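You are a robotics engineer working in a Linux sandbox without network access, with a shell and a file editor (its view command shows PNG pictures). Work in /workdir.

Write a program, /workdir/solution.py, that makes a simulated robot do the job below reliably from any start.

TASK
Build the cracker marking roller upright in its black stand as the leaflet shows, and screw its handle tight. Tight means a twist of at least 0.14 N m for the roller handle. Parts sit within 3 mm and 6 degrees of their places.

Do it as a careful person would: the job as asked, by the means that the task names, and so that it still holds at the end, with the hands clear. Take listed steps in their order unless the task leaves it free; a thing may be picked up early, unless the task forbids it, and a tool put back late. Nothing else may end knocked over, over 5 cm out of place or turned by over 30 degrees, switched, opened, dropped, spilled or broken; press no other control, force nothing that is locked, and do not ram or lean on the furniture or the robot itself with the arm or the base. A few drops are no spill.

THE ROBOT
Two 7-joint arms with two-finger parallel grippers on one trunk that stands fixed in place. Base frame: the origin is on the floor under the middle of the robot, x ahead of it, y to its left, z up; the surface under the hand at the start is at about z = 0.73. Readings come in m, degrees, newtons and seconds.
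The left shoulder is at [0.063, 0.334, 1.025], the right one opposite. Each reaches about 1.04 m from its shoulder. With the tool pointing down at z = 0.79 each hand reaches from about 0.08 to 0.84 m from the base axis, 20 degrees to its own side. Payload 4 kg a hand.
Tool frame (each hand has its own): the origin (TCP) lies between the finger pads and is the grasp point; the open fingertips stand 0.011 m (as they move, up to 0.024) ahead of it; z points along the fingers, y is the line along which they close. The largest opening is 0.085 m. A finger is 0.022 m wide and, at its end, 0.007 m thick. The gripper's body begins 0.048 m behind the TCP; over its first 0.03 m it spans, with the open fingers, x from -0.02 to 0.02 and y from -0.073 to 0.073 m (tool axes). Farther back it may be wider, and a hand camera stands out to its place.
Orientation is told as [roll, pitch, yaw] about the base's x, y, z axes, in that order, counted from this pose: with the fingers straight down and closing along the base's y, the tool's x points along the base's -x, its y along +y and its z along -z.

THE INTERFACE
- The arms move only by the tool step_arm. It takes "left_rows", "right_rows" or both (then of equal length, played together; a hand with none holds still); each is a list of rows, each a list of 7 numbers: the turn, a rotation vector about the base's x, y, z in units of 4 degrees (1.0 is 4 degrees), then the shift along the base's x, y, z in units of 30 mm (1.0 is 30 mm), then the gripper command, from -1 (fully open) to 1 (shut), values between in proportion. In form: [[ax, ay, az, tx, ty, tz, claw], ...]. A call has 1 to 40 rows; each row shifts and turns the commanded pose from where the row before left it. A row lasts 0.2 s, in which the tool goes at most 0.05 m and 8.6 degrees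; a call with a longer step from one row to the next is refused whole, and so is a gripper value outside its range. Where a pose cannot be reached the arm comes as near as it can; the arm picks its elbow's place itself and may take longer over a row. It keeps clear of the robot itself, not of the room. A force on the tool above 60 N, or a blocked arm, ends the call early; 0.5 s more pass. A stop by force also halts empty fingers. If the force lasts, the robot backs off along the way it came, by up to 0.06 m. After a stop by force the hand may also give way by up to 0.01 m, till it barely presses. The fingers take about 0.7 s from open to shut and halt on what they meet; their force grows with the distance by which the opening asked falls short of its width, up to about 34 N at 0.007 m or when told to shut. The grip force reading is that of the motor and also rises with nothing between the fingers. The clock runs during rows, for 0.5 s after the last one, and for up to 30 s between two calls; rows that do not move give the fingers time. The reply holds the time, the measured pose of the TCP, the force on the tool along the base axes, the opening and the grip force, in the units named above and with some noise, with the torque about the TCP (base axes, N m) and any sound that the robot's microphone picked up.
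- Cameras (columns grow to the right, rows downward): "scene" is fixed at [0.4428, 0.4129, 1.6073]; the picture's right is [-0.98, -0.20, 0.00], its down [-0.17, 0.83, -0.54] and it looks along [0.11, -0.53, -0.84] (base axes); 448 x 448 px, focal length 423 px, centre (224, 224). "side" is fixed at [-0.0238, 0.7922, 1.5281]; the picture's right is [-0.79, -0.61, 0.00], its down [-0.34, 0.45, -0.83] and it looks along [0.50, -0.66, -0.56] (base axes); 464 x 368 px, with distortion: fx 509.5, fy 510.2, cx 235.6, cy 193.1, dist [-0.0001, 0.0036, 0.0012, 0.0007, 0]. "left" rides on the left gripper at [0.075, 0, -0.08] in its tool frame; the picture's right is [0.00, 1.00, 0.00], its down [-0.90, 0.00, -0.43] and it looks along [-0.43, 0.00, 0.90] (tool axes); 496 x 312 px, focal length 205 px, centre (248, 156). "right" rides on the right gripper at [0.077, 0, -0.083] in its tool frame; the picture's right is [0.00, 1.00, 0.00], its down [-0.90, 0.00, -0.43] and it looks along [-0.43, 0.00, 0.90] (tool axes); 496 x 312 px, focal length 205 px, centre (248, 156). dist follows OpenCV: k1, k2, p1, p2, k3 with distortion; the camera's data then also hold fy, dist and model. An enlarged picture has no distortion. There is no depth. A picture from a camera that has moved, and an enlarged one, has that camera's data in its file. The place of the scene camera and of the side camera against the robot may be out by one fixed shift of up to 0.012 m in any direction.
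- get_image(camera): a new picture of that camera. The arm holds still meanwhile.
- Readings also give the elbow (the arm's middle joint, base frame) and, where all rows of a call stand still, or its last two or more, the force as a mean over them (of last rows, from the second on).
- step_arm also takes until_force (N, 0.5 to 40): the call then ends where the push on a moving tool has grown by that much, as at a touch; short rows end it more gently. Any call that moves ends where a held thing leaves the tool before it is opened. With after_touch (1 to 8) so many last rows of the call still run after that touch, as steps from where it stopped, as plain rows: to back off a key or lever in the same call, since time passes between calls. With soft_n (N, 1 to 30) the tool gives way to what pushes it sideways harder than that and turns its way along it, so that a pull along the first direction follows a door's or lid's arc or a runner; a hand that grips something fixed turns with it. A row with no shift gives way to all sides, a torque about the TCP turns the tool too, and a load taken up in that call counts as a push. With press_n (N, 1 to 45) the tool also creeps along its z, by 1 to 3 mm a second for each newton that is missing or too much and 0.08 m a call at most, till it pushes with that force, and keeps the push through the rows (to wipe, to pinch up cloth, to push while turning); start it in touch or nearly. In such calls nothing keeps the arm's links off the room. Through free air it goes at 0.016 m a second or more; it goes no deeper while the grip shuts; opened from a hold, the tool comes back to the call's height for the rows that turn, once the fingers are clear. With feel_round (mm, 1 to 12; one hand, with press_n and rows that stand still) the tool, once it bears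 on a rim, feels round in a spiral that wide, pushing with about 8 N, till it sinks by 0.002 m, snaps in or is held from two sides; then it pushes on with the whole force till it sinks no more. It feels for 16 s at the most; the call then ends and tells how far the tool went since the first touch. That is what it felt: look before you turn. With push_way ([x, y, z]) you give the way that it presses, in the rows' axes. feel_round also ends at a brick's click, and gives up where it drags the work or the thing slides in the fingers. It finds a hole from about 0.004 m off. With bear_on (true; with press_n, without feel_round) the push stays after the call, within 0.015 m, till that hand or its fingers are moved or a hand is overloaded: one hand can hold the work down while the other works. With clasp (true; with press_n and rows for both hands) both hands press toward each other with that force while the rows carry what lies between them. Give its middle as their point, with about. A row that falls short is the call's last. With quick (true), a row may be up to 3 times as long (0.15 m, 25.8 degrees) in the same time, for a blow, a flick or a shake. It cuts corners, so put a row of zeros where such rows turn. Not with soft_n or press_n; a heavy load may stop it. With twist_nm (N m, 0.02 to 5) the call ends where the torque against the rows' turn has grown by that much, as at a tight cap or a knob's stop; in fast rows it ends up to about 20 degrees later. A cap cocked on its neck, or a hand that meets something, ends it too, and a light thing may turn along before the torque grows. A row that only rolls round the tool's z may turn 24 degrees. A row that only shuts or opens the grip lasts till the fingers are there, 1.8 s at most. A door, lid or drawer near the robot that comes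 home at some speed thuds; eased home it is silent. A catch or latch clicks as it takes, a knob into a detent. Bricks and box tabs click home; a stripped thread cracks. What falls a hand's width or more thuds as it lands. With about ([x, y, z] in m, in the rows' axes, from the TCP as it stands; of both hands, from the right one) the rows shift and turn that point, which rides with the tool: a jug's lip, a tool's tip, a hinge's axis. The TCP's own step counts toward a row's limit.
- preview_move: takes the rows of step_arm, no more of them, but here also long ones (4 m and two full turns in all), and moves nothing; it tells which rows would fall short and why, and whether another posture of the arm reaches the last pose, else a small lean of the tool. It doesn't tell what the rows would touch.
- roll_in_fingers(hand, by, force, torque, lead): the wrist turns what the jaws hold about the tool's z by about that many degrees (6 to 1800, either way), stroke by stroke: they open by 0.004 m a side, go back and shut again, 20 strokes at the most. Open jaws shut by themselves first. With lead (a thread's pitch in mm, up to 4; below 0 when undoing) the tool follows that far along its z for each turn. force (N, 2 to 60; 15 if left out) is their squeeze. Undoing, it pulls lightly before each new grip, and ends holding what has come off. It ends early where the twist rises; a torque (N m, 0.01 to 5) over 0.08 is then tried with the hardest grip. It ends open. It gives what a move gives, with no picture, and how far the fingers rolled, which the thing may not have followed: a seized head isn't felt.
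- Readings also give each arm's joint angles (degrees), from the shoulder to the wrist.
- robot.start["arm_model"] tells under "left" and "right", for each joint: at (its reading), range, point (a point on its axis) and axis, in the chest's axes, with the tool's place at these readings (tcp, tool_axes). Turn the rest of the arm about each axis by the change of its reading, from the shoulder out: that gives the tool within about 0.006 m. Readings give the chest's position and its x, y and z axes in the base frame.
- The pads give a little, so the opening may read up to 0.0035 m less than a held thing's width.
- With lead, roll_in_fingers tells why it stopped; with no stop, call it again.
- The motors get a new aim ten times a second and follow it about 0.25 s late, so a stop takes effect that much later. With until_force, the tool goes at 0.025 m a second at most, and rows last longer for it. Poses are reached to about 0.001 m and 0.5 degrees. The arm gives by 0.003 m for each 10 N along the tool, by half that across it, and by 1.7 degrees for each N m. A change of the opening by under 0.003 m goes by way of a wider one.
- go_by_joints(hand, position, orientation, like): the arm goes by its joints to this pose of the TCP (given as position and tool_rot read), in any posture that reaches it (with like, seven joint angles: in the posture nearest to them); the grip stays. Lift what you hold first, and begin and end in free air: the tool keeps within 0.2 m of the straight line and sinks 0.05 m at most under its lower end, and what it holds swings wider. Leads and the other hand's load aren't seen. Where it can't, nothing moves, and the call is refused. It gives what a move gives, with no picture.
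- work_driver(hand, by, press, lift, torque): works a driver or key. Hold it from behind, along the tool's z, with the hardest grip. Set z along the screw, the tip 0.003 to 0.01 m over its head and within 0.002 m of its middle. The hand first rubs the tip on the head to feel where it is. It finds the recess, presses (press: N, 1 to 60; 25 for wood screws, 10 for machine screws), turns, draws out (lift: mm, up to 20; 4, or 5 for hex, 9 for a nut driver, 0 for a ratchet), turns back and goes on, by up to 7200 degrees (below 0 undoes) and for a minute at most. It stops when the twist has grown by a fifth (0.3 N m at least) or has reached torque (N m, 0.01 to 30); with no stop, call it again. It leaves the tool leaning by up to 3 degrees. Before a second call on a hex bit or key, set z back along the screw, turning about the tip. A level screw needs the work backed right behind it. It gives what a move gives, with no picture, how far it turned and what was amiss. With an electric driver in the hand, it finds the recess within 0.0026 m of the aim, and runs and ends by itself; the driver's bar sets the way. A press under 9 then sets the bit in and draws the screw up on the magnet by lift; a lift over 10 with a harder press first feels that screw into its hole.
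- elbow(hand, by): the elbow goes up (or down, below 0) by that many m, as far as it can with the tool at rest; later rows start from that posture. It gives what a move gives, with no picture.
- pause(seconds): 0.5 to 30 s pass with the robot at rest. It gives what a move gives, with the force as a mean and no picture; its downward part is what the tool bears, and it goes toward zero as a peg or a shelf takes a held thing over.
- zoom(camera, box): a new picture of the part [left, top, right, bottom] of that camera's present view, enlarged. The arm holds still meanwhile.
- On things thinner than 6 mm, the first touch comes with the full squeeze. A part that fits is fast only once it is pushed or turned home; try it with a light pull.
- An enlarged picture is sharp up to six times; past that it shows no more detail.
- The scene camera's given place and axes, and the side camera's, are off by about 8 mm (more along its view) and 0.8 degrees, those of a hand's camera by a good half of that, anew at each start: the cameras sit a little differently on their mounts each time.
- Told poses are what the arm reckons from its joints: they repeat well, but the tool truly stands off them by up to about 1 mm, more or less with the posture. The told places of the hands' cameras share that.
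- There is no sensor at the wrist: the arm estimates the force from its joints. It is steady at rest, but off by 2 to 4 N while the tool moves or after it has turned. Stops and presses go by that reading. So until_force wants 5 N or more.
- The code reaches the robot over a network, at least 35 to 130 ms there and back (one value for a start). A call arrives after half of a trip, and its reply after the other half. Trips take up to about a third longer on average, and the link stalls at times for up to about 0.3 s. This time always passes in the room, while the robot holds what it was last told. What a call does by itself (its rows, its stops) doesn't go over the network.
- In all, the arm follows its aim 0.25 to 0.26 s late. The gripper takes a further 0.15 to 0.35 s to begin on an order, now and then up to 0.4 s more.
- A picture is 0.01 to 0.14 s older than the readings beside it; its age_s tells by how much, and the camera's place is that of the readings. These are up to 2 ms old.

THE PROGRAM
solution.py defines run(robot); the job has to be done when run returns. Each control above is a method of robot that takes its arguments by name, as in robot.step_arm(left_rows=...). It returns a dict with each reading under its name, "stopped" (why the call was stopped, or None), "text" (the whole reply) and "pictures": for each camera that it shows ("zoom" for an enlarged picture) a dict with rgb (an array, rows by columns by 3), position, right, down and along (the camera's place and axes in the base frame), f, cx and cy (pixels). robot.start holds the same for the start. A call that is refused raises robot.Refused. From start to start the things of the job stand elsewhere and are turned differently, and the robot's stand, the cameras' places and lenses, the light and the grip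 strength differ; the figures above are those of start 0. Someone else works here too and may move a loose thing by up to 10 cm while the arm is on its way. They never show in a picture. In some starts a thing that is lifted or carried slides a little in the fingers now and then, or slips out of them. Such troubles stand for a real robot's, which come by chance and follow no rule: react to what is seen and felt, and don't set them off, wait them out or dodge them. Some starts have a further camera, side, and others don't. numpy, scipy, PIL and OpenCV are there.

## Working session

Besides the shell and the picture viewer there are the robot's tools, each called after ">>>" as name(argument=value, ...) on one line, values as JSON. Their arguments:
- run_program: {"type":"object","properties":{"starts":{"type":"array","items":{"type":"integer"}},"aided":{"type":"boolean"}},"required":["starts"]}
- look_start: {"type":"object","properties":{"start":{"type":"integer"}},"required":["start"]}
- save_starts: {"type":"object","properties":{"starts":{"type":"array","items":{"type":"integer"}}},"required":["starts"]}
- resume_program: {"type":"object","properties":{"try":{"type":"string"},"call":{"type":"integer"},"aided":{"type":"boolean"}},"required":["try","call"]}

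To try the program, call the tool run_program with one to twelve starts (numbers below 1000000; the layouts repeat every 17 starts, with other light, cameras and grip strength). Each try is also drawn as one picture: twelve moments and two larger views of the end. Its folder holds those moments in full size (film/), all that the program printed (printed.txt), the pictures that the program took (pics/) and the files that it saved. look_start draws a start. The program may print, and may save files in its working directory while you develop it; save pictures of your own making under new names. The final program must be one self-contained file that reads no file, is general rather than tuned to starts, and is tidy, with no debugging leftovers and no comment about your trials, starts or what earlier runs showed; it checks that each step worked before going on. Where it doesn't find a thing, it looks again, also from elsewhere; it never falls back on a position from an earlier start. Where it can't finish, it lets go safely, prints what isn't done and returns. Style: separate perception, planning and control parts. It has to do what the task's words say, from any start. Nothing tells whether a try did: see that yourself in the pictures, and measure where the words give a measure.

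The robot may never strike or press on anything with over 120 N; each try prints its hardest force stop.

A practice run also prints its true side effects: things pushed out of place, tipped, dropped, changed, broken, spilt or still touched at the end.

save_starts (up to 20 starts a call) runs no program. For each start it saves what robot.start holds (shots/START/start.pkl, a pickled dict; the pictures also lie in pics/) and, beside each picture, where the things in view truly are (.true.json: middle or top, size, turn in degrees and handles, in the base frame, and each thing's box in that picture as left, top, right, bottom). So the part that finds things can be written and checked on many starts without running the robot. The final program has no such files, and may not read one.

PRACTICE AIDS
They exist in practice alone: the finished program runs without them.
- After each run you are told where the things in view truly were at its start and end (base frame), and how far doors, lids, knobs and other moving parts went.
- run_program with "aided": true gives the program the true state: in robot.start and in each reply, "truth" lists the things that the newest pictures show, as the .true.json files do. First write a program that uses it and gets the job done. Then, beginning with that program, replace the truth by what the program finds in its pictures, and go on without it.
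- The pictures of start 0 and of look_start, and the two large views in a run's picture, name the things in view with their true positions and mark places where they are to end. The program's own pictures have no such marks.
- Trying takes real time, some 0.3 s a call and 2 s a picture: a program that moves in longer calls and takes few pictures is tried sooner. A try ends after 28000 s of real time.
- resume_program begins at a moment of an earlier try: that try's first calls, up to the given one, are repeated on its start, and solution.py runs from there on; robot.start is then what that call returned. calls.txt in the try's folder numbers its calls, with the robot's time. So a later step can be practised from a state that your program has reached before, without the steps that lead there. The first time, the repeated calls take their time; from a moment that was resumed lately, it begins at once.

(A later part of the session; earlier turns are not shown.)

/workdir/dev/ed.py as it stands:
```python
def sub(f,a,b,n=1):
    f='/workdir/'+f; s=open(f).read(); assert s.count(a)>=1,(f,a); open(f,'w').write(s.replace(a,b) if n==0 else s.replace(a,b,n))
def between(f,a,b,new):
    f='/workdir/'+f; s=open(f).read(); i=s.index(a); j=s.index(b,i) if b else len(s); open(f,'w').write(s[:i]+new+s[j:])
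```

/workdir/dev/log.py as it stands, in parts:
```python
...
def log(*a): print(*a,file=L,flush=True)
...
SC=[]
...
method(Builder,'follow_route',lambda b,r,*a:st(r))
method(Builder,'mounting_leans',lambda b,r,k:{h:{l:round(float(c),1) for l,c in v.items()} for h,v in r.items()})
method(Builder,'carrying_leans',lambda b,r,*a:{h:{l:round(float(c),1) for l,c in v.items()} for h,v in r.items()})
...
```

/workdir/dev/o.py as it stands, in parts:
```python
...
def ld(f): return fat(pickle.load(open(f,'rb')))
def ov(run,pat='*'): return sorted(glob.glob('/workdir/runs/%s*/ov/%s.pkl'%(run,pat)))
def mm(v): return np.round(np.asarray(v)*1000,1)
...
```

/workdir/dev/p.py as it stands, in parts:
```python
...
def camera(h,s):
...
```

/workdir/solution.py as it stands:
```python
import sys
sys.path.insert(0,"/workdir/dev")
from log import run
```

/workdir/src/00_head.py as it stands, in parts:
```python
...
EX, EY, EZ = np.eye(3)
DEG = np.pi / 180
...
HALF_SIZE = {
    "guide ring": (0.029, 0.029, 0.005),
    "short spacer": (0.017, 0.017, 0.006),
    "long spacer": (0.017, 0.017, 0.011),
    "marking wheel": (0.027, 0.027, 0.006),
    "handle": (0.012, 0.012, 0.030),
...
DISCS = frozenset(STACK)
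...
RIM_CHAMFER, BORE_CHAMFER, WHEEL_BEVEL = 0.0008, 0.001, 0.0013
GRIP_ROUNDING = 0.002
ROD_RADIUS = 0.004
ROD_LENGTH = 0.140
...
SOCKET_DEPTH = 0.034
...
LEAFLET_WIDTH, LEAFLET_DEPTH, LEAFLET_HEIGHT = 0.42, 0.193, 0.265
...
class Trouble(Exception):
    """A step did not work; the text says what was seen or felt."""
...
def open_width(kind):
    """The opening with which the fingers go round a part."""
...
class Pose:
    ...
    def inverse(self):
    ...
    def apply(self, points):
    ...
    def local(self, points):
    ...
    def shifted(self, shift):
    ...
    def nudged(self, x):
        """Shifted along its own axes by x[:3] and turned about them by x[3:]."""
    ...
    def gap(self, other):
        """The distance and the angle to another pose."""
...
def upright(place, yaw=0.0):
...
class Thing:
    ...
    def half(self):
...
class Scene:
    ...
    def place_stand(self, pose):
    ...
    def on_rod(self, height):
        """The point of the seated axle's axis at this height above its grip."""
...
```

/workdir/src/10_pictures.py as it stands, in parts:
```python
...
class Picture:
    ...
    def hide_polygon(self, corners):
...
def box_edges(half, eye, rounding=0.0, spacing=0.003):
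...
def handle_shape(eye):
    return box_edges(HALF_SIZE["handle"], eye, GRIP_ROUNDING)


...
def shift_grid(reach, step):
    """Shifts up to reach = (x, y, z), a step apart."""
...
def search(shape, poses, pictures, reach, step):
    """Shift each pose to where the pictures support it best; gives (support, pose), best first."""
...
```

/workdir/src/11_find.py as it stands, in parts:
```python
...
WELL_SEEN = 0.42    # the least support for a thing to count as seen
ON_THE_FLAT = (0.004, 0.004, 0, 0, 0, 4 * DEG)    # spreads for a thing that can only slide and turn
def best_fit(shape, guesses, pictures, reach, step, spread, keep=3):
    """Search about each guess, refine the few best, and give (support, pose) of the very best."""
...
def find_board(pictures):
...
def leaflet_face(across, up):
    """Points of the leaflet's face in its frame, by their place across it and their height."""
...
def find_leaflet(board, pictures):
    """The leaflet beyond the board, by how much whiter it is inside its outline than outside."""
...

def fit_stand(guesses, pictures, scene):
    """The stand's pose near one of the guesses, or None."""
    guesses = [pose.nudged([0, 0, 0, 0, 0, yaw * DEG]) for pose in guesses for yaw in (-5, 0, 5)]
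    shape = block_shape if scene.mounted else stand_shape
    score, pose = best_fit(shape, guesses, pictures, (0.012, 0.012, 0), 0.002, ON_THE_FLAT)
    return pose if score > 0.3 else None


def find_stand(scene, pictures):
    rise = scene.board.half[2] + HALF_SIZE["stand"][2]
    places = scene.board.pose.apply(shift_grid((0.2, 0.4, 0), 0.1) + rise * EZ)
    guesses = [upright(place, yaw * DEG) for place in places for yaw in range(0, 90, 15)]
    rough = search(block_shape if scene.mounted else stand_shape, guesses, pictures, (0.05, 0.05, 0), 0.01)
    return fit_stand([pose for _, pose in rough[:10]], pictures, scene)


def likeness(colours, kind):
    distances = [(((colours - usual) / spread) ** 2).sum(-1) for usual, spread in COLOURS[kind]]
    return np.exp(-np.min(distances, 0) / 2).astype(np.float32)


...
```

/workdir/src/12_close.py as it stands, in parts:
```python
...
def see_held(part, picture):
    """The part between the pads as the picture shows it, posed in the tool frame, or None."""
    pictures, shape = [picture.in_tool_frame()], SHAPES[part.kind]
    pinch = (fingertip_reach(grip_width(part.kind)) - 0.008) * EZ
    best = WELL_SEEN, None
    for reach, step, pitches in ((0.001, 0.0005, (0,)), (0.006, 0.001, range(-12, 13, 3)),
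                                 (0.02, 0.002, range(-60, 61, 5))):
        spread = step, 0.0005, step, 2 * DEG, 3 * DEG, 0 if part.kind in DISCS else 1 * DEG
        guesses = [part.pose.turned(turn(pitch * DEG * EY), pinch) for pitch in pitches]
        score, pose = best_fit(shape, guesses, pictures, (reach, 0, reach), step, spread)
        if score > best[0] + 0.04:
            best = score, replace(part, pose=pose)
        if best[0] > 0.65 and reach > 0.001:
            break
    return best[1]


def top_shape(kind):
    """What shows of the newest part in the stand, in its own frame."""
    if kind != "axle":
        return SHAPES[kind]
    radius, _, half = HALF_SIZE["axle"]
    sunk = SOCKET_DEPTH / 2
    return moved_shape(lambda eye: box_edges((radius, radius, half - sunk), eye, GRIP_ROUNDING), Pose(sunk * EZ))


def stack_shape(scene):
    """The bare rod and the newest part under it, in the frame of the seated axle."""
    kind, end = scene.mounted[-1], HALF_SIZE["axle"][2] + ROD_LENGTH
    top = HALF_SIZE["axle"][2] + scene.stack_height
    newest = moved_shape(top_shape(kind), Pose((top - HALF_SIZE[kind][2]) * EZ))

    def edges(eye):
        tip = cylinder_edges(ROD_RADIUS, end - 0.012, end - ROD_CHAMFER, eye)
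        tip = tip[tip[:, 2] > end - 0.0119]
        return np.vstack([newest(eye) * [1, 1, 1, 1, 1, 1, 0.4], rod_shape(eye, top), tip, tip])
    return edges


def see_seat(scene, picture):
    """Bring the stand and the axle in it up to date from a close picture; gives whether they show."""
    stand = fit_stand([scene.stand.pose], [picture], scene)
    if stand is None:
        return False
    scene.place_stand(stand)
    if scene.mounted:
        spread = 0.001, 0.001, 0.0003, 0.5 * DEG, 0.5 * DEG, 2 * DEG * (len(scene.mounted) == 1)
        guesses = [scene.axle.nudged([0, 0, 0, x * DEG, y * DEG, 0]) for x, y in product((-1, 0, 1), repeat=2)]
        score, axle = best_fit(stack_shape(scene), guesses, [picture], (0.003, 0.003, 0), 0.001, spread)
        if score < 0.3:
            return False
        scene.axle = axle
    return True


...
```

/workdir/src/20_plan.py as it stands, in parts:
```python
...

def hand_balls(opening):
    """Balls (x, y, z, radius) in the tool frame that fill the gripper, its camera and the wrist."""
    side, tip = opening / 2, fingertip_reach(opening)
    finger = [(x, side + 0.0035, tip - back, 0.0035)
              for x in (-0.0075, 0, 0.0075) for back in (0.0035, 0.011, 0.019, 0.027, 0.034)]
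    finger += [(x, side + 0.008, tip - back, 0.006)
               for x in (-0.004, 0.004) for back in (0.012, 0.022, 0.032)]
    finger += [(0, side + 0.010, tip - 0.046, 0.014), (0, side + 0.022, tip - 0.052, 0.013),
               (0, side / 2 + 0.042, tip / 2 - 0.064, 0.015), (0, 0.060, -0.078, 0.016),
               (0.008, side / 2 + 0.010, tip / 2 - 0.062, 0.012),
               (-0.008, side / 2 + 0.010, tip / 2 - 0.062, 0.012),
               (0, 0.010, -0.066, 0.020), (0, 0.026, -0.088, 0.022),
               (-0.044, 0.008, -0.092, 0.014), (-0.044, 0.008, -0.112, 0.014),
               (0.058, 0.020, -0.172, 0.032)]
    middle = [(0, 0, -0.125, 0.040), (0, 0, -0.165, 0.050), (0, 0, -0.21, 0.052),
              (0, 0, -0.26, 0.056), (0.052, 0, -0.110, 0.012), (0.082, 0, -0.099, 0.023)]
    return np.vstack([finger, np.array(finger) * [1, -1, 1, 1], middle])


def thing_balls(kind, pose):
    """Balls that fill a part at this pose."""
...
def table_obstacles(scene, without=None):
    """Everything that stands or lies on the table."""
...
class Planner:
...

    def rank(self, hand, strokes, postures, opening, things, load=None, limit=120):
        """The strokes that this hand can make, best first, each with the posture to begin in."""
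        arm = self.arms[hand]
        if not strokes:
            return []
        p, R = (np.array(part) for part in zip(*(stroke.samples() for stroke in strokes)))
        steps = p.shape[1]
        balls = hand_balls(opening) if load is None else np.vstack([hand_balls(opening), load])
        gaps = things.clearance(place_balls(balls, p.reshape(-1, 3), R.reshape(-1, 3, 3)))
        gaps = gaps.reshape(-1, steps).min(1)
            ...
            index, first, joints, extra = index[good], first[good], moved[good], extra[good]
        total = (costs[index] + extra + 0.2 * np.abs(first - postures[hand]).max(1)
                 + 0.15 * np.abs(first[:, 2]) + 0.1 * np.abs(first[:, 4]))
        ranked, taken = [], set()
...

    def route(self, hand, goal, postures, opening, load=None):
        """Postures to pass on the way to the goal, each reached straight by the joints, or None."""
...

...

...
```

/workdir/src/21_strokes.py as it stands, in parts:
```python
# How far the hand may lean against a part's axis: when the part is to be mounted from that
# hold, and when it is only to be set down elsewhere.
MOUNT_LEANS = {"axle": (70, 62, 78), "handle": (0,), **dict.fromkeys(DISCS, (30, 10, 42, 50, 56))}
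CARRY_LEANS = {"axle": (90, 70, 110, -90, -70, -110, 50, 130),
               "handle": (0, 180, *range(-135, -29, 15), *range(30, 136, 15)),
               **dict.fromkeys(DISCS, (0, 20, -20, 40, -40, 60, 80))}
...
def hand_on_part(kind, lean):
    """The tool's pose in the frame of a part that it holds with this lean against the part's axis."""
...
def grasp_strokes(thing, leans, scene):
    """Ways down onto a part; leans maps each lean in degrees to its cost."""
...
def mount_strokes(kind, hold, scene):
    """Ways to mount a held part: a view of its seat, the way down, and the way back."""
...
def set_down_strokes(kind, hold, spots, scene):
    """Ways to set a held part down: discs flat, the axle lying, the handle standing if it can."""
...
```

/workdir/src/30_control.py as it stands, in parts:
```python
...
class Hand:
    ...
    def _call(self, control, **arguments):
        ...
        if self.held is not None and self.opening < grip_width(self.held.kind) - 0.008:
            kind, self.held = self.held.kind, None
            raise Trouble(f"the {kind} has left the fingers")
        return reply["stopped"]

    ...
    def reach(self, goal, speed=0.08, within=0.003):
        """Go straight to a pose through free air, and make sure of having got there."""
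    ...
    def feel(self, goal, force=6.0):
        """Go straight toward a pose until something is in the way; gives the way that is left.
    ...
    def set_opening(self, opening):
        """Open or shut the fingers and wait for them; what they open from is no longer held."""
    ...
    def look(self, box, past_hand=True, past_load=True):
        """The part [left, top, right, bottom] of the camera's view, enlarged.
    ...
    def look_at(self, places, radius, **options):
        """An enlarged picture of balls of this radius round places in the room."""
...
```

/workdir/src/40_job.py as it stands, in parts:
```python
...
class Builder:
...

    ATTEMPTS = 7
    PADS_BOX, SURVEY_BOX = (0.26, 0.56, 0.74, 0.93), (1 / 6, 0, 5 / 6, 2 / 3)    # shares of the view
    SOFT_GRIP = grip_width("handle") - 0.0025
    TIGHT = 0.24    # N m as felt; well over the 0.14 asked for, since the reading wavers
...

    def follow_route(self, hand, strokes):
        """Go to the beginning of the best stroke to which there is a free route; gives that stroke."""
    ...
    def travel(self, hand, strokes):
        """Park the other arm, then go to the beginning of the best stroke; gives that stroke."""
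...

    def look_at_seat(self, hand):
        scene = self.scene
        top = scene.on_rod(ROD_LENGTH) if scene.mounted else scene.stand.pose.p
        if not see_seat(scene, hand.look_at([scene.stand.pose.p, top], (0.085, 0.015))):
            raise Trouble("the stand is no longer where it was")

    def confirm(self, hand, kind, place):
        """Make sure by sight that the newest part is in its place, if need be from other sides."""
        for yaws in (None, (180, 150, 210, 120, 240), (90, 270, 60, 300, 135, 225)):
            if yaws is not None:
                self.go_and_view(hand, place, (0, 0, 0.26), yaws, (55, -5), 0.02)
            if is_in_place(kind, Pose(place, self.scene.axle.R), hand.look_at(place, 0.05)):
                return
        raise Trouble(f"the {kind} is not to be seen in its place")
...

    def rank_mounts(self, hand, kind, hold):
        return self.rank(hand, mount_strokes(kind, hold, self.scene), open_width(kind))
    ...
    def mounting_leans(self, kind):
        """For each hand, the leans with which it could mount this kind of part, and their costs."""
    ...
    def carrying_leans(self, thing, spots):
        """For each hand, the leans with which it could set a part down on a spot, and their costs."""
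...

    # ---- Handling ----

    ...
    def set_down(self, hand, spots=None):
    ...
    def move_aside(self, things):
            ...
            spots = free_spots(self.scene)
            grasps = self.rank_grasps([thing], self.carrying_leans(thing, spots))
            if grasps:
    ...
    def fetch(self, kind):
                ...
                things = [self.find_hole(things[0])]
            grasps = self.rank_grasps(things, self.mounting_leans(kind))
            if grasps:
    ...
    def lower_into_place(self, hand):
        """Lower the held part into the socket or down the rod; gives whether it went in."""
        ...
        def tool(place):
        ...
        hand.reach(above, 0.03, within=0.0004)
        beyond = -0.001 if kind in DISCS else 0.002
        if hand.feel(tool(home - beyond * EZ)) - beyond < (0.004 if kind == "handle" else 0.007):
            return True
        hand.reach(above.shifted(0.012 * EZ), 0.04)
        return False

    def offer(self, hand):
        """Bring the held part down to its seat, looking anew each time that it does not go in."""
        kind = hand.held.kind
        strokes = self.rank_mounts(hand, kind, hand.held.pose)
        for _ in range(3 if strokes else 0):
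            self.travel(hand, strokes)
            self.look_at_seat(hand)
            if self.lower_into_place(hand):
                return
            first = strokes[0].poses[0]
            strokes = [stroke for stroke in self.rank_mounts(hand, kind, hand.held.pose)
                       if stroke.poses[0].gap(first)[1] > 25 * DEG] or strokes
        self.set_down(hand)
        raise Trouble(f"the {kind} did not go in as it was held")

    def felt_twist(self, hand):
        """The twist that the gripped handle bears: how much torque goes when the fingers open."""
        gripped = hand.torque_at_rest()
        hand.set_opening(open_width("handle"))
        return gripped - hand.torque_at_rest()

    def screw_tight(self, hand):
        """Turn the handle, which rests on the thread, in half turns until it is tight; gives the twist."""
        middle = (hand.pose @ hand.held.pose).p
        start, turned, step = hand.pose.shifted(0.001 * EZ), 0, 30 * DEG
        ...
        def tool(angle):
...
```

```bash
cd /workdir && python3 - <<'EOF'
exec(open('/workdir/dev/ed.py').read())
sub('src/00_head.py','GRIP_ROUNDING = 0.002','GRIP_ROUNDING = 0.0035')
sub('src/10_pictures.py','''    return box_edges(HALF_SIZE["handle"], eye, GRIP_ROUNDING)''','''    return box_edges(np.array(HALF_SIZE["handle"]) - 0.0007 * EZ, eye, GRIP_ROUNDING)''')
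sub('src/12_close.py','((0.001, 0.0005, (0,)),','((0.0014, 0.0007, (0,)),')
sub('src/12_close.py','reach > 0.001:','reach > 0.002:')
between('src/12_close.py','    radius, _, half = HALF_SIZE["axle"]\n    sunk','def stack_shape','''    socket_rim = SOCKET_DEPTH - HALF_SIZE["axle"][2]

    def edges(eye):
        whole = handle_shape(eye)
        return whole[whole[:, 2] > socket_rim]
    return edges


''')
between('src/11_find.py','def fit_stand','def likeness','''def fit_stand(guesses, pictures, scene):
    """The support for the stand near the best of the guesses, and its pose there."""
    guesses = [pose.nudged([0, 0, 0, 0, 0, yaw * DEG]) for pose in guesses for yaw in (-5, 0, 5)]
    shape = block_shape if scene.mounted else stand_shape
    return best_fit(shape, guesses, pictures, (0.012, 0.012, 0), 0.002, ON_THE_FLAT)


def find_stand(scene, pictures):
    """The stand's pose: where it was if it still shows there, else anywhere on the board; or None."""
    score, pose = (0, None) if scene.stand is None else fit_stand([scene.stand.pose], pictures, scene)
    if score < WELL_SEEN:
        rise = scene.board.half[2] + HALF_SIZE["stand"][2]
        places = scene.board.pose.apply(shift_grid((0.12, 0.32, 0), 0.08) + rise * EZ)
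        guesses = [upright(place, yaw * DEG) for place in places for yaw in range(0, 90, 10)]
        rough = search(block_shape if scene.mounted else stand_shape, guesses, pictures, (0.04, 0.04, 0), 0.01)
        score, pose = fit_stand([pose for _, pose in rough[:12]], pictures, scene)
    return pose if score > WELL_SEEN else None


''')
sub('src/12_close.py','''    stand = fit_stand([scene.stand.pose], [picture], scene)
    if stand is None:
        return False''','''    score, stand = fit_stand([scene.stand.pose], [picture], scene)
    if score < 0.3:
        return False''')

f='src/20_plan.py'
sub(f,'''load=None, limit=120):
        """The strokes that this hand can make, best first, each with the posture to begin in."""''','''load=None, effort=0.2, limit=120):
        """The strokes that this hand can make, best first, with each posture to begin them in.

        effort is the cost of a radian of the way there.
        """''')
between(f,'        total = (costs[index] + extra','    def route','''        total = (costs[index] + extra + effort * joint_way(first, postures[hand])
                 + 0.15 * np.abs(first[:, 2]) + 0.1 * np.abs(first[:, 4]))
        ranked = {}
        for k in np.argsort(total):
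            stroke = replace(strokes[index[k]], cost=total[k], joints=first[k], hand=hand)
            ranked.setdefault((index[k], *np.round(first[k, [2, 4, 6]] / 1.2)), stroke)
        return list(ranked.values())

''')
sub(f,'''def hand_balls''','''def joint_way(start, goal):
    """How far apart postures are; the last joint, which only turns the hand, counts for less."""
    return np.linalg.norm((start - goal) * (1, 1, 1, 1, 1, 1, 0.4), axis=-1)


def hand_balls''')

f='src/30_control.py'
sub(f,'''            kind, self.held = self.held.kind, None
''','''            kind, self.held = self.held.kind, None
            self.set_opening(open_width(kind))
''')

f='src/40_job.py'
between(f,'    def rank(self','    def follow_route','''    def rank(self, hand, strokes, opening, without=None, load=None, effort=None):
        """The strokes that a hand can make while the other arm is parked, best first."""
        postures = {**self.postures, **self.parking, hand.name: hand.joints}
        effort = (0.15 if hand.held is None else self.CARRYING) if effort is None else effort
        return self.planner.rank(hand.name, strokes, postures, opening, table_obstacles(self.scene, without),
                                 load, effort)

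''')
sub(f,'    ATTEMPTS = 7\n','    ATTEMPTS = 7\n    CARRYING = 0.6    # the cost of a radian of the way with a part in the hand\n')
between(f,'    def rank_mounts','    # ---- Handling','''    def rank_mounts(self, hand, kind, hold, effort=None):
        return self.rank(hand, mount_strokes(kind, hold, self.scene), open_width(kind), effort=effort)

    def rank_set_downs(self, hand, kind, hold, spots, without=None, effort=None):
        strokes = set_down_strokes(kind, hold, spots, self.scene)
        return self.rank(hand, strokes, open_width(kind), without, thing_balls(kind, hold), effort)

    def rank_grasps(self, things, leans, onward):
        """Grasps of any of these parts after which the hand can go on, as {stroke: part}.

        onward(hand, lean) lists the strokes with which it can, and their cost is added in.
        """
        grasps = {}
        for hand in self.hands.values():
            following = {lean: onward(hand, lean) for lean in leans}
            costs = {lean: leans[lean] for lean in leans if following[lean]}
            for thing in things:
                strokes = grasp_strokes(thing, costs, self.scene)
                for stroke in self.rank(hand, strokes, open_width(thing.kind), thing):
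                    stroke.cost += min(then.cost + self.CARRYING * joint_way(stroke.joints, then.joints)
                                       for then in following[stroke.lean][:60])
                    grasps[stroke] = thing
        return grasps

    def grasps_to_mount(self, things):
        kind = things[0].kind
        return self.rank_grasps(things, MOUNT_LEANS[kind], lambda hand, lean: self.rank_mounts(
            hand, kind, hand_on_part(kind, lean * DEG).inverse(), effort=0))

    def grasps_to_set_down(self, thing, spots):
        strokes = grasp_strokes(thing, dict.fromkeys(CARRY_LEANS[thing.kind], 0), self.scene)
        holds = {stroke.lean: stroke.hold for stroke in strokes}
        return self.rank_grasps([thing], dict.fromkeys(holds, 0), lambda hand, lean: self.rank_set_downs(
            hand, thing.kind, holds[lean], spots, thing, effort=0))

''')
sub(f,'self.rank_grasps([thing], self.carrying_leans(thing, spots))','self.grasps_to_set_down(thing, spots)')
sub(f,'self.rank_grasps(things, self.mounting_leans(kind))','self.grasps_to_mount(things)')
between(f,'    def look_at_seat','    def confirm','''    def look_at_seat(self, hand):
        """Look at the stand and the rod's tip; gives whether they are where they were."""
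        scene = self.scene
        top = scene.on_rod(ROD_LENGTH) if scene.mounted else scene.stand.pose.p
        if see_seat(scene, hand.look_at([scene.stand.pose.p, top], (0.085, 0.015))):
            return True
        stand = find_stand(scene, [hand.look((0, 0, *hand.camera.size))])
        if stand is None:
            raise Trouble("the stand is no longer where it was")
        scene.place_stand(stand)
        return False

''')
between(f,'        beyond = -0.001','    def felt_twist','''        beyond = -0.001 if kind in DISCS else 0.002
        try:
            if hand.feel(tool(home - beyond * EZ)) - beyond < (0.004 if kind == "handle" else 0.007):
                return True
        except Trouble:
            if hand.held is not None:
                raise
            return True
        hand.reach(above.shifted(0.012 * EZ), 0.04)
        return False

    def offer(self, hand):
        """Bring the held part down to its seat; if it does not go in, look anew from another side."""
        kind, tried = hand.held.kind, []
        for _ in range(4):
            strokes = self.rank_mounts(hand, kind, hand.held.pose)
            if not strokes:
                break
            strokes.sort(key=lambda stroke: sum(stroke.poses[0].gap(pose)[1] < 25 * DEG for pose in tried))
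            tried.append(self.travel(hand, strokes).poses[0])
            if self.look_at_seat(hand) and self.lower_into_place(hand):
                return
        self.set_down(hand)
        raise Trouble(f"the {kind} did not go in as it was held")

''')
sub(f,'middle = (hand.pose @ hand.held.pose).p','middle = self.scene.on_rod(ROD_LENGTH)')
sub('src/21_strokes.py','''MOUNT_LEANS = {"axle": (70, 62, 78), "handle": (0,), **dict.fromkeys(DISCS, (30, 10, 42, 50, 56))}''',
'''MOUNT_LEANS = {"axle": {70: 0, 62: 0.1, 78: 0.2}, "handle": {0: 0},
               **dict.fromkeys(DISCS, {10: 0, 20: 0, 30: 0, 42: 0.1, 50: 0.2, 56: 0.3})}''')
sub('src/21_strokes.py','''when the part is to be mounted from that
# hold, and''','''when the part is to be mounted from that
# hold (with each lean's cost), and''')
s=open('dev/log.py').read()
import re
s='\n'.join(l for l in s.split('\n') if 'ing_leans' not in l)
open('dev/log.py','w').write(s)
EOF
dev/mk.sh; cat > /tmp/a.py <<'EOF'
exec(open('/workdir/dev/o.py').read())
bf=sol.best_fit; SC=[]
def b(*a):
    r=bf(*a); SC.append((round(float(r[0]),2))); return r
sol.best_fit=b
for f in ov('020','*read_survey')[:5]:
    sc,pics,w=ld(f); sc.stand=None; del SC[:]; t=time.time()
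    if sc.leaflet is None: sc.leaflet=find_leaflet(sc.board,pics)
    corners = leaflet_face([-.21, .21, .21, -.21], [0.004, 0.004, LEAFLET_HEIGHT, LEAFLET_HEIGHT])
    for p in pics: p.hide_polygon(sc.leaflet.apply(corners))
    r=find_stand(sc,pics); print(r and r.p,SC,time.time()-t, find_board(pics).pose.p,SC)
for n in('003','005'):
    part,pic=ld(ov('020','003*')[0]); pic=ld(ov('020',n+'*')[0])[1]; del SC[:]; r=see_held(part,pic); print(SC,mm(part.pose.local(r.pose.p)))
EOF
python3 /tmp/a.py
```

```text
[ 0.5634 -0.1126  0.76  ] [0.86, 0.74] 5.149631500244141 [ 0.4803 -0.1108  0.735 ] [0.86, 0.74]
[ 0.5633 -0.1125  0.76  ] [0.82, 0.77] 2.617403030395508 [ 0.4802 -0.1108  0.735 ] [0.82, 0.77]
[ 0.5634 -0.1126  0.76  ] [0.8, 0.77] 2.6061391830444336 [ 0.4802 -0.1106  0.735 ] [0.8, 0.77]
[ 0.5633 -0.1125  0.76  ] [0.81, 0.77] 2.6449851989746094 [ 0.4802 -0.1107  0.735 ] [0.81, 0.77]
[ 0.5635 -0.1126  0.76  ] [0.81, 0.75] 2.7266972064971924 [ 0.4802 -0.1107  0.735 ] [0.81, 0.75]
[0.7, 0.71] [ 0.8  0.1 -1.3]
[0.78, 0.8] [ 0.6 -0.  -1.7]
```

```bash
cd /workdir && wc -l src/*.py && cat dev/mk.sh && cat src/00_head.py && cat src/30_control.py
```

```text
  231 src/00_head.py
  361 src/10_pictures.py
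  252 src/11_find.py
   90 src/12_close.py
  374 src/20_plan.py
  167 src/21_strokes.py
  142 src/30_control.py
  409 src/40_job.py
 2026 total
#!/bin/bash
cd /workdir; cat src/*.py > dev/sol.py
if [ "$1" = final ]; then cp dev/sol.py solution.py; else
printf 'import sys\nsys.path.insert(0,"/workdir/dev")\nfrom log import run\n' > solution.py; fi
python3 -c "import sys; sys.path.insert(0,'dev'); import sol" && python3 -m pyflakes dev/sol.py 2>/dev/null; true
"""Build the cracker marking roller upright in its stand and screw its handle tight.

The file has five parts: the things and their geometry, perception (hand cameras),
planning (postures, routes, grasps), control (the robot's calls) and the job itself.
Lengths are in metres, angles in radians unless a name says otherwise.
"""
from copy import copy
from dataclasses import dataclass, field, replace
from itertools import product

import cv2
import numpy as np
from scipy.spatial.transform import Rotation

# ======================================================================================
# Things and geometry
# ======================================================================================

HANDS = ("left", "right")
EX, EY, EZ = np.eye(3)
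DEG = np.pi / 180

# The leaflet's steps 3 to 11, from the axle's grip upward. The handle comes last.
STACK = ("guide ring", "short spacer", "marking wheel", "long spacer", "marking wheel",
         "long spacer", "marking wheel", "short spacer", "guide ring")
STEPS = ("axle", *STACK, "handle")

# Half sizes in each thing's own frame; z is its axis. The axle's frame lies in the middle
# of its red grip with z toward the thread, the handle's z points away from its hole.
HALF_SIZE = {
    "guide ring": (0.029, 0.029, 0.005),
    "short spacer": (0.017, 0.017, 0.006),
    "long spacer": (0.017, 0.017, 0.011),
    "marking wheel": (0.027, 0.027, 0.006),
    "handle": (0.012, 0.012, 0.030),
    "axle": (0.012, 0.012, 0.030),
    "stand": (0.055, 0.055, 0.020),
    "board": (0.160, 0.360, 0.005),
}
DISCS = frozenset(STACK)
BORE_RADIUS = 0.0045
HUB_RADIUS = 0.013
WHEEL_RIM_HALF = 0.001
RIM_CHAMFER, BORE_CHAMFER, WHEEL_BEVEL = 0.0008, 0.001, 0.0013
GRIP_ROUNDING = 0.0035
ROD_RADIUS = 0.004
ROD_LENGTH = 0.140
ROD_CHAMFER = 0.001
SOCKET_HALF = 0.0128
SOCKET_DEPTH = 0.034
THREAD_PITCH = 0.00125
HANDLE_LEAD_IN = 0.010    # how far the handle slides onto the rod before the thread takes
HANDLE_TURNS = 4          # from there to its seat
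LEAFLET_WIDTH, LEAFLET_DEPTH, LEAFLET_HEIGHT = 0.42, 0.193, 0.265
LEAFLET_LEAN = 30 * DEG
TABLE_Z = 0.730
BOARD_Z = TABLE_Z + 2 * HALF_SIZE["board"][2]
AHEAD = np.array([0.5, 0, BOARD_Z])    # a place that both hands reach with ease

MAX_OPENING = 0.085
PAD_HALF_WIDTH, PAD_LENGTH, PAD_THICKNESS = 0.011, 0.0375, 0.0065
WITHDRAW = 0.06
SCREW_STROKE = 180 * DEG
FINGERS_DOWN = np.diag([-1.0, 1.0, -1.0])


class Trouble(Exception):
    """A step did not work; the text says what was seen or felt."""


def unit(v):
    v = np.asarray(v, float)
    return v / np.maximum(np.linalg.norm(v, axis=-1, keepdims=True), 1e-12)


def turn(rotation_vector):
    return Rotation.from_rotvec(rotation_vector).as_matrix()


def turn_between(start, end):
    """The rotation vector, in base axes, that takes orientation start to orientation end."""
    return Rotation.from_matrix(end @ np.swapaxes(start, -1, -2)).as_rotvec()


def angle_between(a, b):
    return float(np.arccos(np.clip(unit(a) @ unit(b), -1, 1)))


def swing(a, b):
    """The smallest rotation that takes direction a to direction b."""
    axis = np.cross(a, b)
    if np.linalg.norm(axis) < 1e-9:
        axis = np.cross(a, EX if abs(unit(a)[0]) < 0.9 else EY)
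    return turn(unit(axis) * angle_between(a, b))


def hand_rotation(yaw, lean):
    """Fingers down, leaned so that the camera's side rises, then turned about the vertical."""
    return turn(yaw * EZ) @ turn(lean * EY) @ FINGERS_DOWN


def fingertip_reach(opening):
    """How far the fingertips stand ahead of the TCP; they swing on parallel links."""
    link = 0.0571
    return 0.024 - 0.9 * (link - np.sqrt(link ** 2 - (opening / 2 - 0.0046) ** 2))


def grip_width(kind):
    return 2 * HALF_SIZE[kind][0]


def open_width(kind):
    """The opening with which the fingers go round a part."""
    return grip_width(kind) + 0.02


@dataclass(frozen=True, eq=False)
class Pose:
    """A place p and an orientation R, whose columns are the frame's axes."""
    p: np.ndarray
    R: np.ndarray = field(default_factory=lambda: np.eye(3))

    @property
    def axis(self):
        return self.R[:, 2]

    def __matmul__(self, other):
        return Pose(self.apply(other.p), self.R @ other.R)

    def inverse(self):
        return Pose(-self.R.T @ self.p, self.R.T)

    def apply(self, points):
        return np.asarray(points) @ self.R.T + self.p

    def local(self, points):
        return (np.asarray(points) - self.p) @ self.R

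    def shifted(self, shift):
        return Pose(self.p + shift, self.R)

    def nudged(self, x):
        """Shifted along its own axes by x[:3] and turned about them by x[3:]."""
        return self @ Pose(np.array(x[:3], float), turn(x[3:]))

    def turned(self, rotation, about):
        return Pose(about + rotation @ (self.p - about), rotation @ self.R)

    def toward(self, other, share):
        return Pose(self.p + share * (other.p - self.p),
                    turn(share * turn_between(self.R, other.R)) @ self.R)

    def gap(self, other):
        """The distance and the angle to another pose."""
        return np.linalg.norm(other.p - self.p), np.linalg.norm(turn_between(self.R, other.R))


def upright(place, yaw=0.0):
    return Pose(np.array(place, float), turn(yaw * EZ))


def circle(radius, z, count):
    angles = np.linspace(0, 2 * np.pi, count, endpoint=False)
    return np.c_[radius * np.cos(angles), radius * np.sin(angles), np.full(count, z)]


def hull_points(kind):
    """The points of a part, in its own frame, on which it can rest."""
    radius, _, half = HALF_SIZE[kind]
    if kind not in DISCS:
        return np.array([(x, y, z) for x in (-1, 1) for y in (-1, 1) for z in (-1, 0, 1)]) * HALF_SIZE[kind]
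    rim_half = WHEEL_RIM_HALF if kind == "marking wheel" else half
    rings = (radius, rim_half), (HUB_RADIUS, half), (BORE_RADIUS, half)
    return np.vstack([circle(r, side * z, 24) for r, z in rings for side in (-1, 1)])


@dataclass(eq=False)
class Thing:
    kind: str
    pose: Pose
    hole_known: bool = False    # of the handle: whether its pose is known to point the right way

    @property
    def half(self):
        return np.array(HALF_SIZE[self.kind])

    @property
    def tilt(self):
        return angle_between(self.pose.axis, EZ)


@dataclass
class Scene:
    """What is known of the work place."""
    board: Thing = None
    leaflet: Pose = None    # the middle of its front foot line; x points away from the robot
    stand: Thing = None
    loose: list = field(default_factory=list)
    mounted: list = field(default_factory=list)    # the kinds of the parts in the stand, in order
    axle: Pose = None    # of the axle in the socket, or where it is to be

    def place_stand(self, pose):
        self.stand = Thing("stand", pose)
        self.axle = pose.shifted((HALF_SIZE["stand"][2] - SOCKET_DEPTH + HALF_SIZE["axle"][2]) * EZ)

    @property
    def stack_height(self):
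        return sum(2 * HALF_SIZE[kind][2] for kind in self.mounted if kind in DISCS)

    def on_rod(self, height):
        """The point of the seated axle's axis at this height above its grip."""
        return self.axle.apply((HALF_SIZE["axle"][2] + height) * EZ)

    def off_board(self, point):
        """How far a point lies beyond the board's edge, seen from above; below 0 on the board."""
        return np.max(np.abs(self.board.pose.local(point)[..., :2]) - self.board.half[:2], axis=-1)

    def surface_z(self, point):
        """The height of the table, the board or the stand under points."""
        z = np.where(self.off_board(point) < 0, BOARD_Z, TABLE_Z)
        if self.stand is None:
            return z
        on_stand = np.abs(self.stand.pose.local(point)[..., :2]).max(-1) < self.stand.half[0]
        return np.where(on_stand, self.stand.pose.p[2] + self.stand.half[2], z)

    def settled(self, kind, pose):
        """The pose raised or lowered until the part just touches what lies under it."""
        points = pose.apply(hull_points(kind))
        return pose.shifted((self.surface_z(points) - points[:, 2]).max() * EZ)


# ======================================================================================
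# Control
# ======================================================================================

class Hand:
    """One arm with its gripper and camera: the robot's calls in metres and radians."""

    ROW_SHIFT, ROW_TURN, ROW_SECONDS, MAX_ROWS = 0.03, 4 * DEG, 0.2, 40

    def __init__(self, robot, name, readings):
        self.robot, self.name, self.readings = robot, name, readings
        self.claw = -1.0
        self.camera = Camera(robot.start["pictures"][name], self.pose)
        self.held = None    # the part in the fingers, posed in the tool frame

    def _reading(self, what):
        return np.array(self.readings[f"{self.name}_{what}"], float)

    @property
    def pose(self):
        R = Rotation.from_euler("xyz", self._reading("tool_rot"), degrees=True).as_matrix()
        return Pose(self._reading("position"), R @ FINGERS_DOWN)

    @property
    def joints(self):
        return np.radians(self._reading("joint angles"))

    @property
    def opening(self):
        return float(self._reading("width"))

    @property
    def load(self):
        """Balls that fill the held part, in the tool frame."""
        return None if self.held is None else thing_balls(self.held.kind, self.held.pose)

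    def _call(self, control, **arguments):
        try:
            reply = getattr(self.robot, control)(**arguments)
        except self.robot.Refused as refusal:
            raise Trouble(f"the robot refused a move of the {self.name} arm ({refusal})") from refusal
        self.readings.update(reply)
        if self.held is not None and self.opening < grip_width(self.held.kind) - 0.008:
            kind, self.held = self.held.kind, None
            self.set_opening(open_width(kind))
            raise Trouble(f"the {kind} has left the fingers")
        return reply["stopped"]

    def follow(self, poses, settle=2, **options):
        """Pass these poses, one to a row, and come to rest; gives why it was stopped, or None."""
        poses = [self.pose, *poses]
        steps = [(turn_between(a.R, b.R) / self.ROW_TURN, (b.p - a.p) / self.ROW_SHIFT)
                 for a, b in zip(poses, poses[1:])] + [(np.zeros(3), np.zeros(3))] * settle
        rows = [[*map(float, rotation), *map(float, shift), self.claw] for rotation, shift in steps]
        for first in range(0, len(rows), self.MAX_ROWS):
            part = {f"{self.name}_rows": rows[first:first + self.MAX_ROWS]}
            stopped = self._call("step_arm", **part, **options)
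            if stopped:
                return stopped
        return None

    def move(self, goal, speed=0.08, **options):
        """Go straight to a pose; gives why the move was stopped, or None."""
        start = self.pose
        distance, angle = start.gap(goal)
        count = int(np.ceil(max(distance / (speed * self.ROW_SECONDS), angle / (6 * DEG), 1)))
        return self.follow([start.toward(goal, (k + 1) / count) for k in range(count)], **options)

    def reach(self, goal, speed=0.08, within=0.003):
        """Go straight to a pose through free air, and make sure of having got there."""
        for _ in range(3):
            stopped = self.move(goal, speed)
            if stopped or self.pose.gap(goal)[0] < within:
                break
        if self.pose.gap(goal)[0] > within + 0.003:
            raise Trouble(f"the {self.name} hand fell short of its aim ({stopped})")

    def feel(self, goal, force=6.0):
        """Go straight toward a pose until something is in the way; gives the way that is left.

        The force reading wavers, so only a second stop at the same place counts as a touch.
        """
        left = self.pose.gap(goal)[0]
        for _ in range(6):
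            stopped = self.move(goal, 0.025, until_force=force)
            before, left = left, self.pose.gap(goal)[0]
            if not stopped or left < 0.003 or before - left < 0.004:
                break
        return left

    def rest(self, rows=2):
        self.follow([], rows)

    def set_opening(self, opening):
        """Open or shut the fingers and wait for them; what they open from is no longer held."""
        if opening > self.opening + 0.002:
            self.held = None
        self.claw = float(np.clip(1 - 2 * opening / MAX_OPENING, -1, 1))
        self.rest(3)

    def grip(self, part):
        """Shut the fingers on a part, given in the tool frame, and make sure of its width."""
        self.set_opening(0)
        if not -0.005 < self.opening - grip_width(part.kind) < 0.003:
            raise Trouble(f"the fingers shut to {self.opening:.3f} m, which is not the {part.kind}")
        self.held = part

    def torque_at_rest(self):
        """The mean torque about the vertical while the arm stands still."""
        torques = []
        for _ in range(4):
            self.rest(1)
            torques.append(self._reading("torque")[2])
        return float(np.mean(torques))

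    def go_by_joints(self, goal, joints):
        """Go to a pose in the posture nearest to these joints."""
        angles = Rotation.from_matrix(goal.R @ FINGERS_DOWN).as_euler("xyz", degrees=True)
        stopped = self._call("go_by_joints", hand=self.name, position=goal.p.tolist(),
                             orientation=angles.tolist(), like=np.degrees(joints).tolist())
        if stopped:
            raise Trouble(f"the {self.name} arm did not get there ({stopped})")

    def look(self, box, past_hand=True, past_load=True):
        """The part [left, top, right, bottom] of the camera's view, enlarged.

        What the hand or its load hides is left out, unless they are themselves to be seen.
        """
        raw = self.robot.zoom(camera=self.name, box=[int(v) for v in box])["pictures"]["zoom"]
        picture = Picture(raw, self.camera, self.pose.p)
        hiding = [hand_balls(self.opening)] if past_hand else []
        if past_load and self.held is not None:
            hiding.append(self.load + (0, 0, 0, 0.003))
        for balls in hiding:
            picture.hide_behind_balls(picture.tool.apply(balls[:, :3]), balls[:, 3])
        return picture

    def look_at(self, places, radius, **options):
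        """An enlarged picture of balls of this radius round places in the room."""
        return self.look(self.camera.box_around(self.pose.local(places), radius), **options)
```

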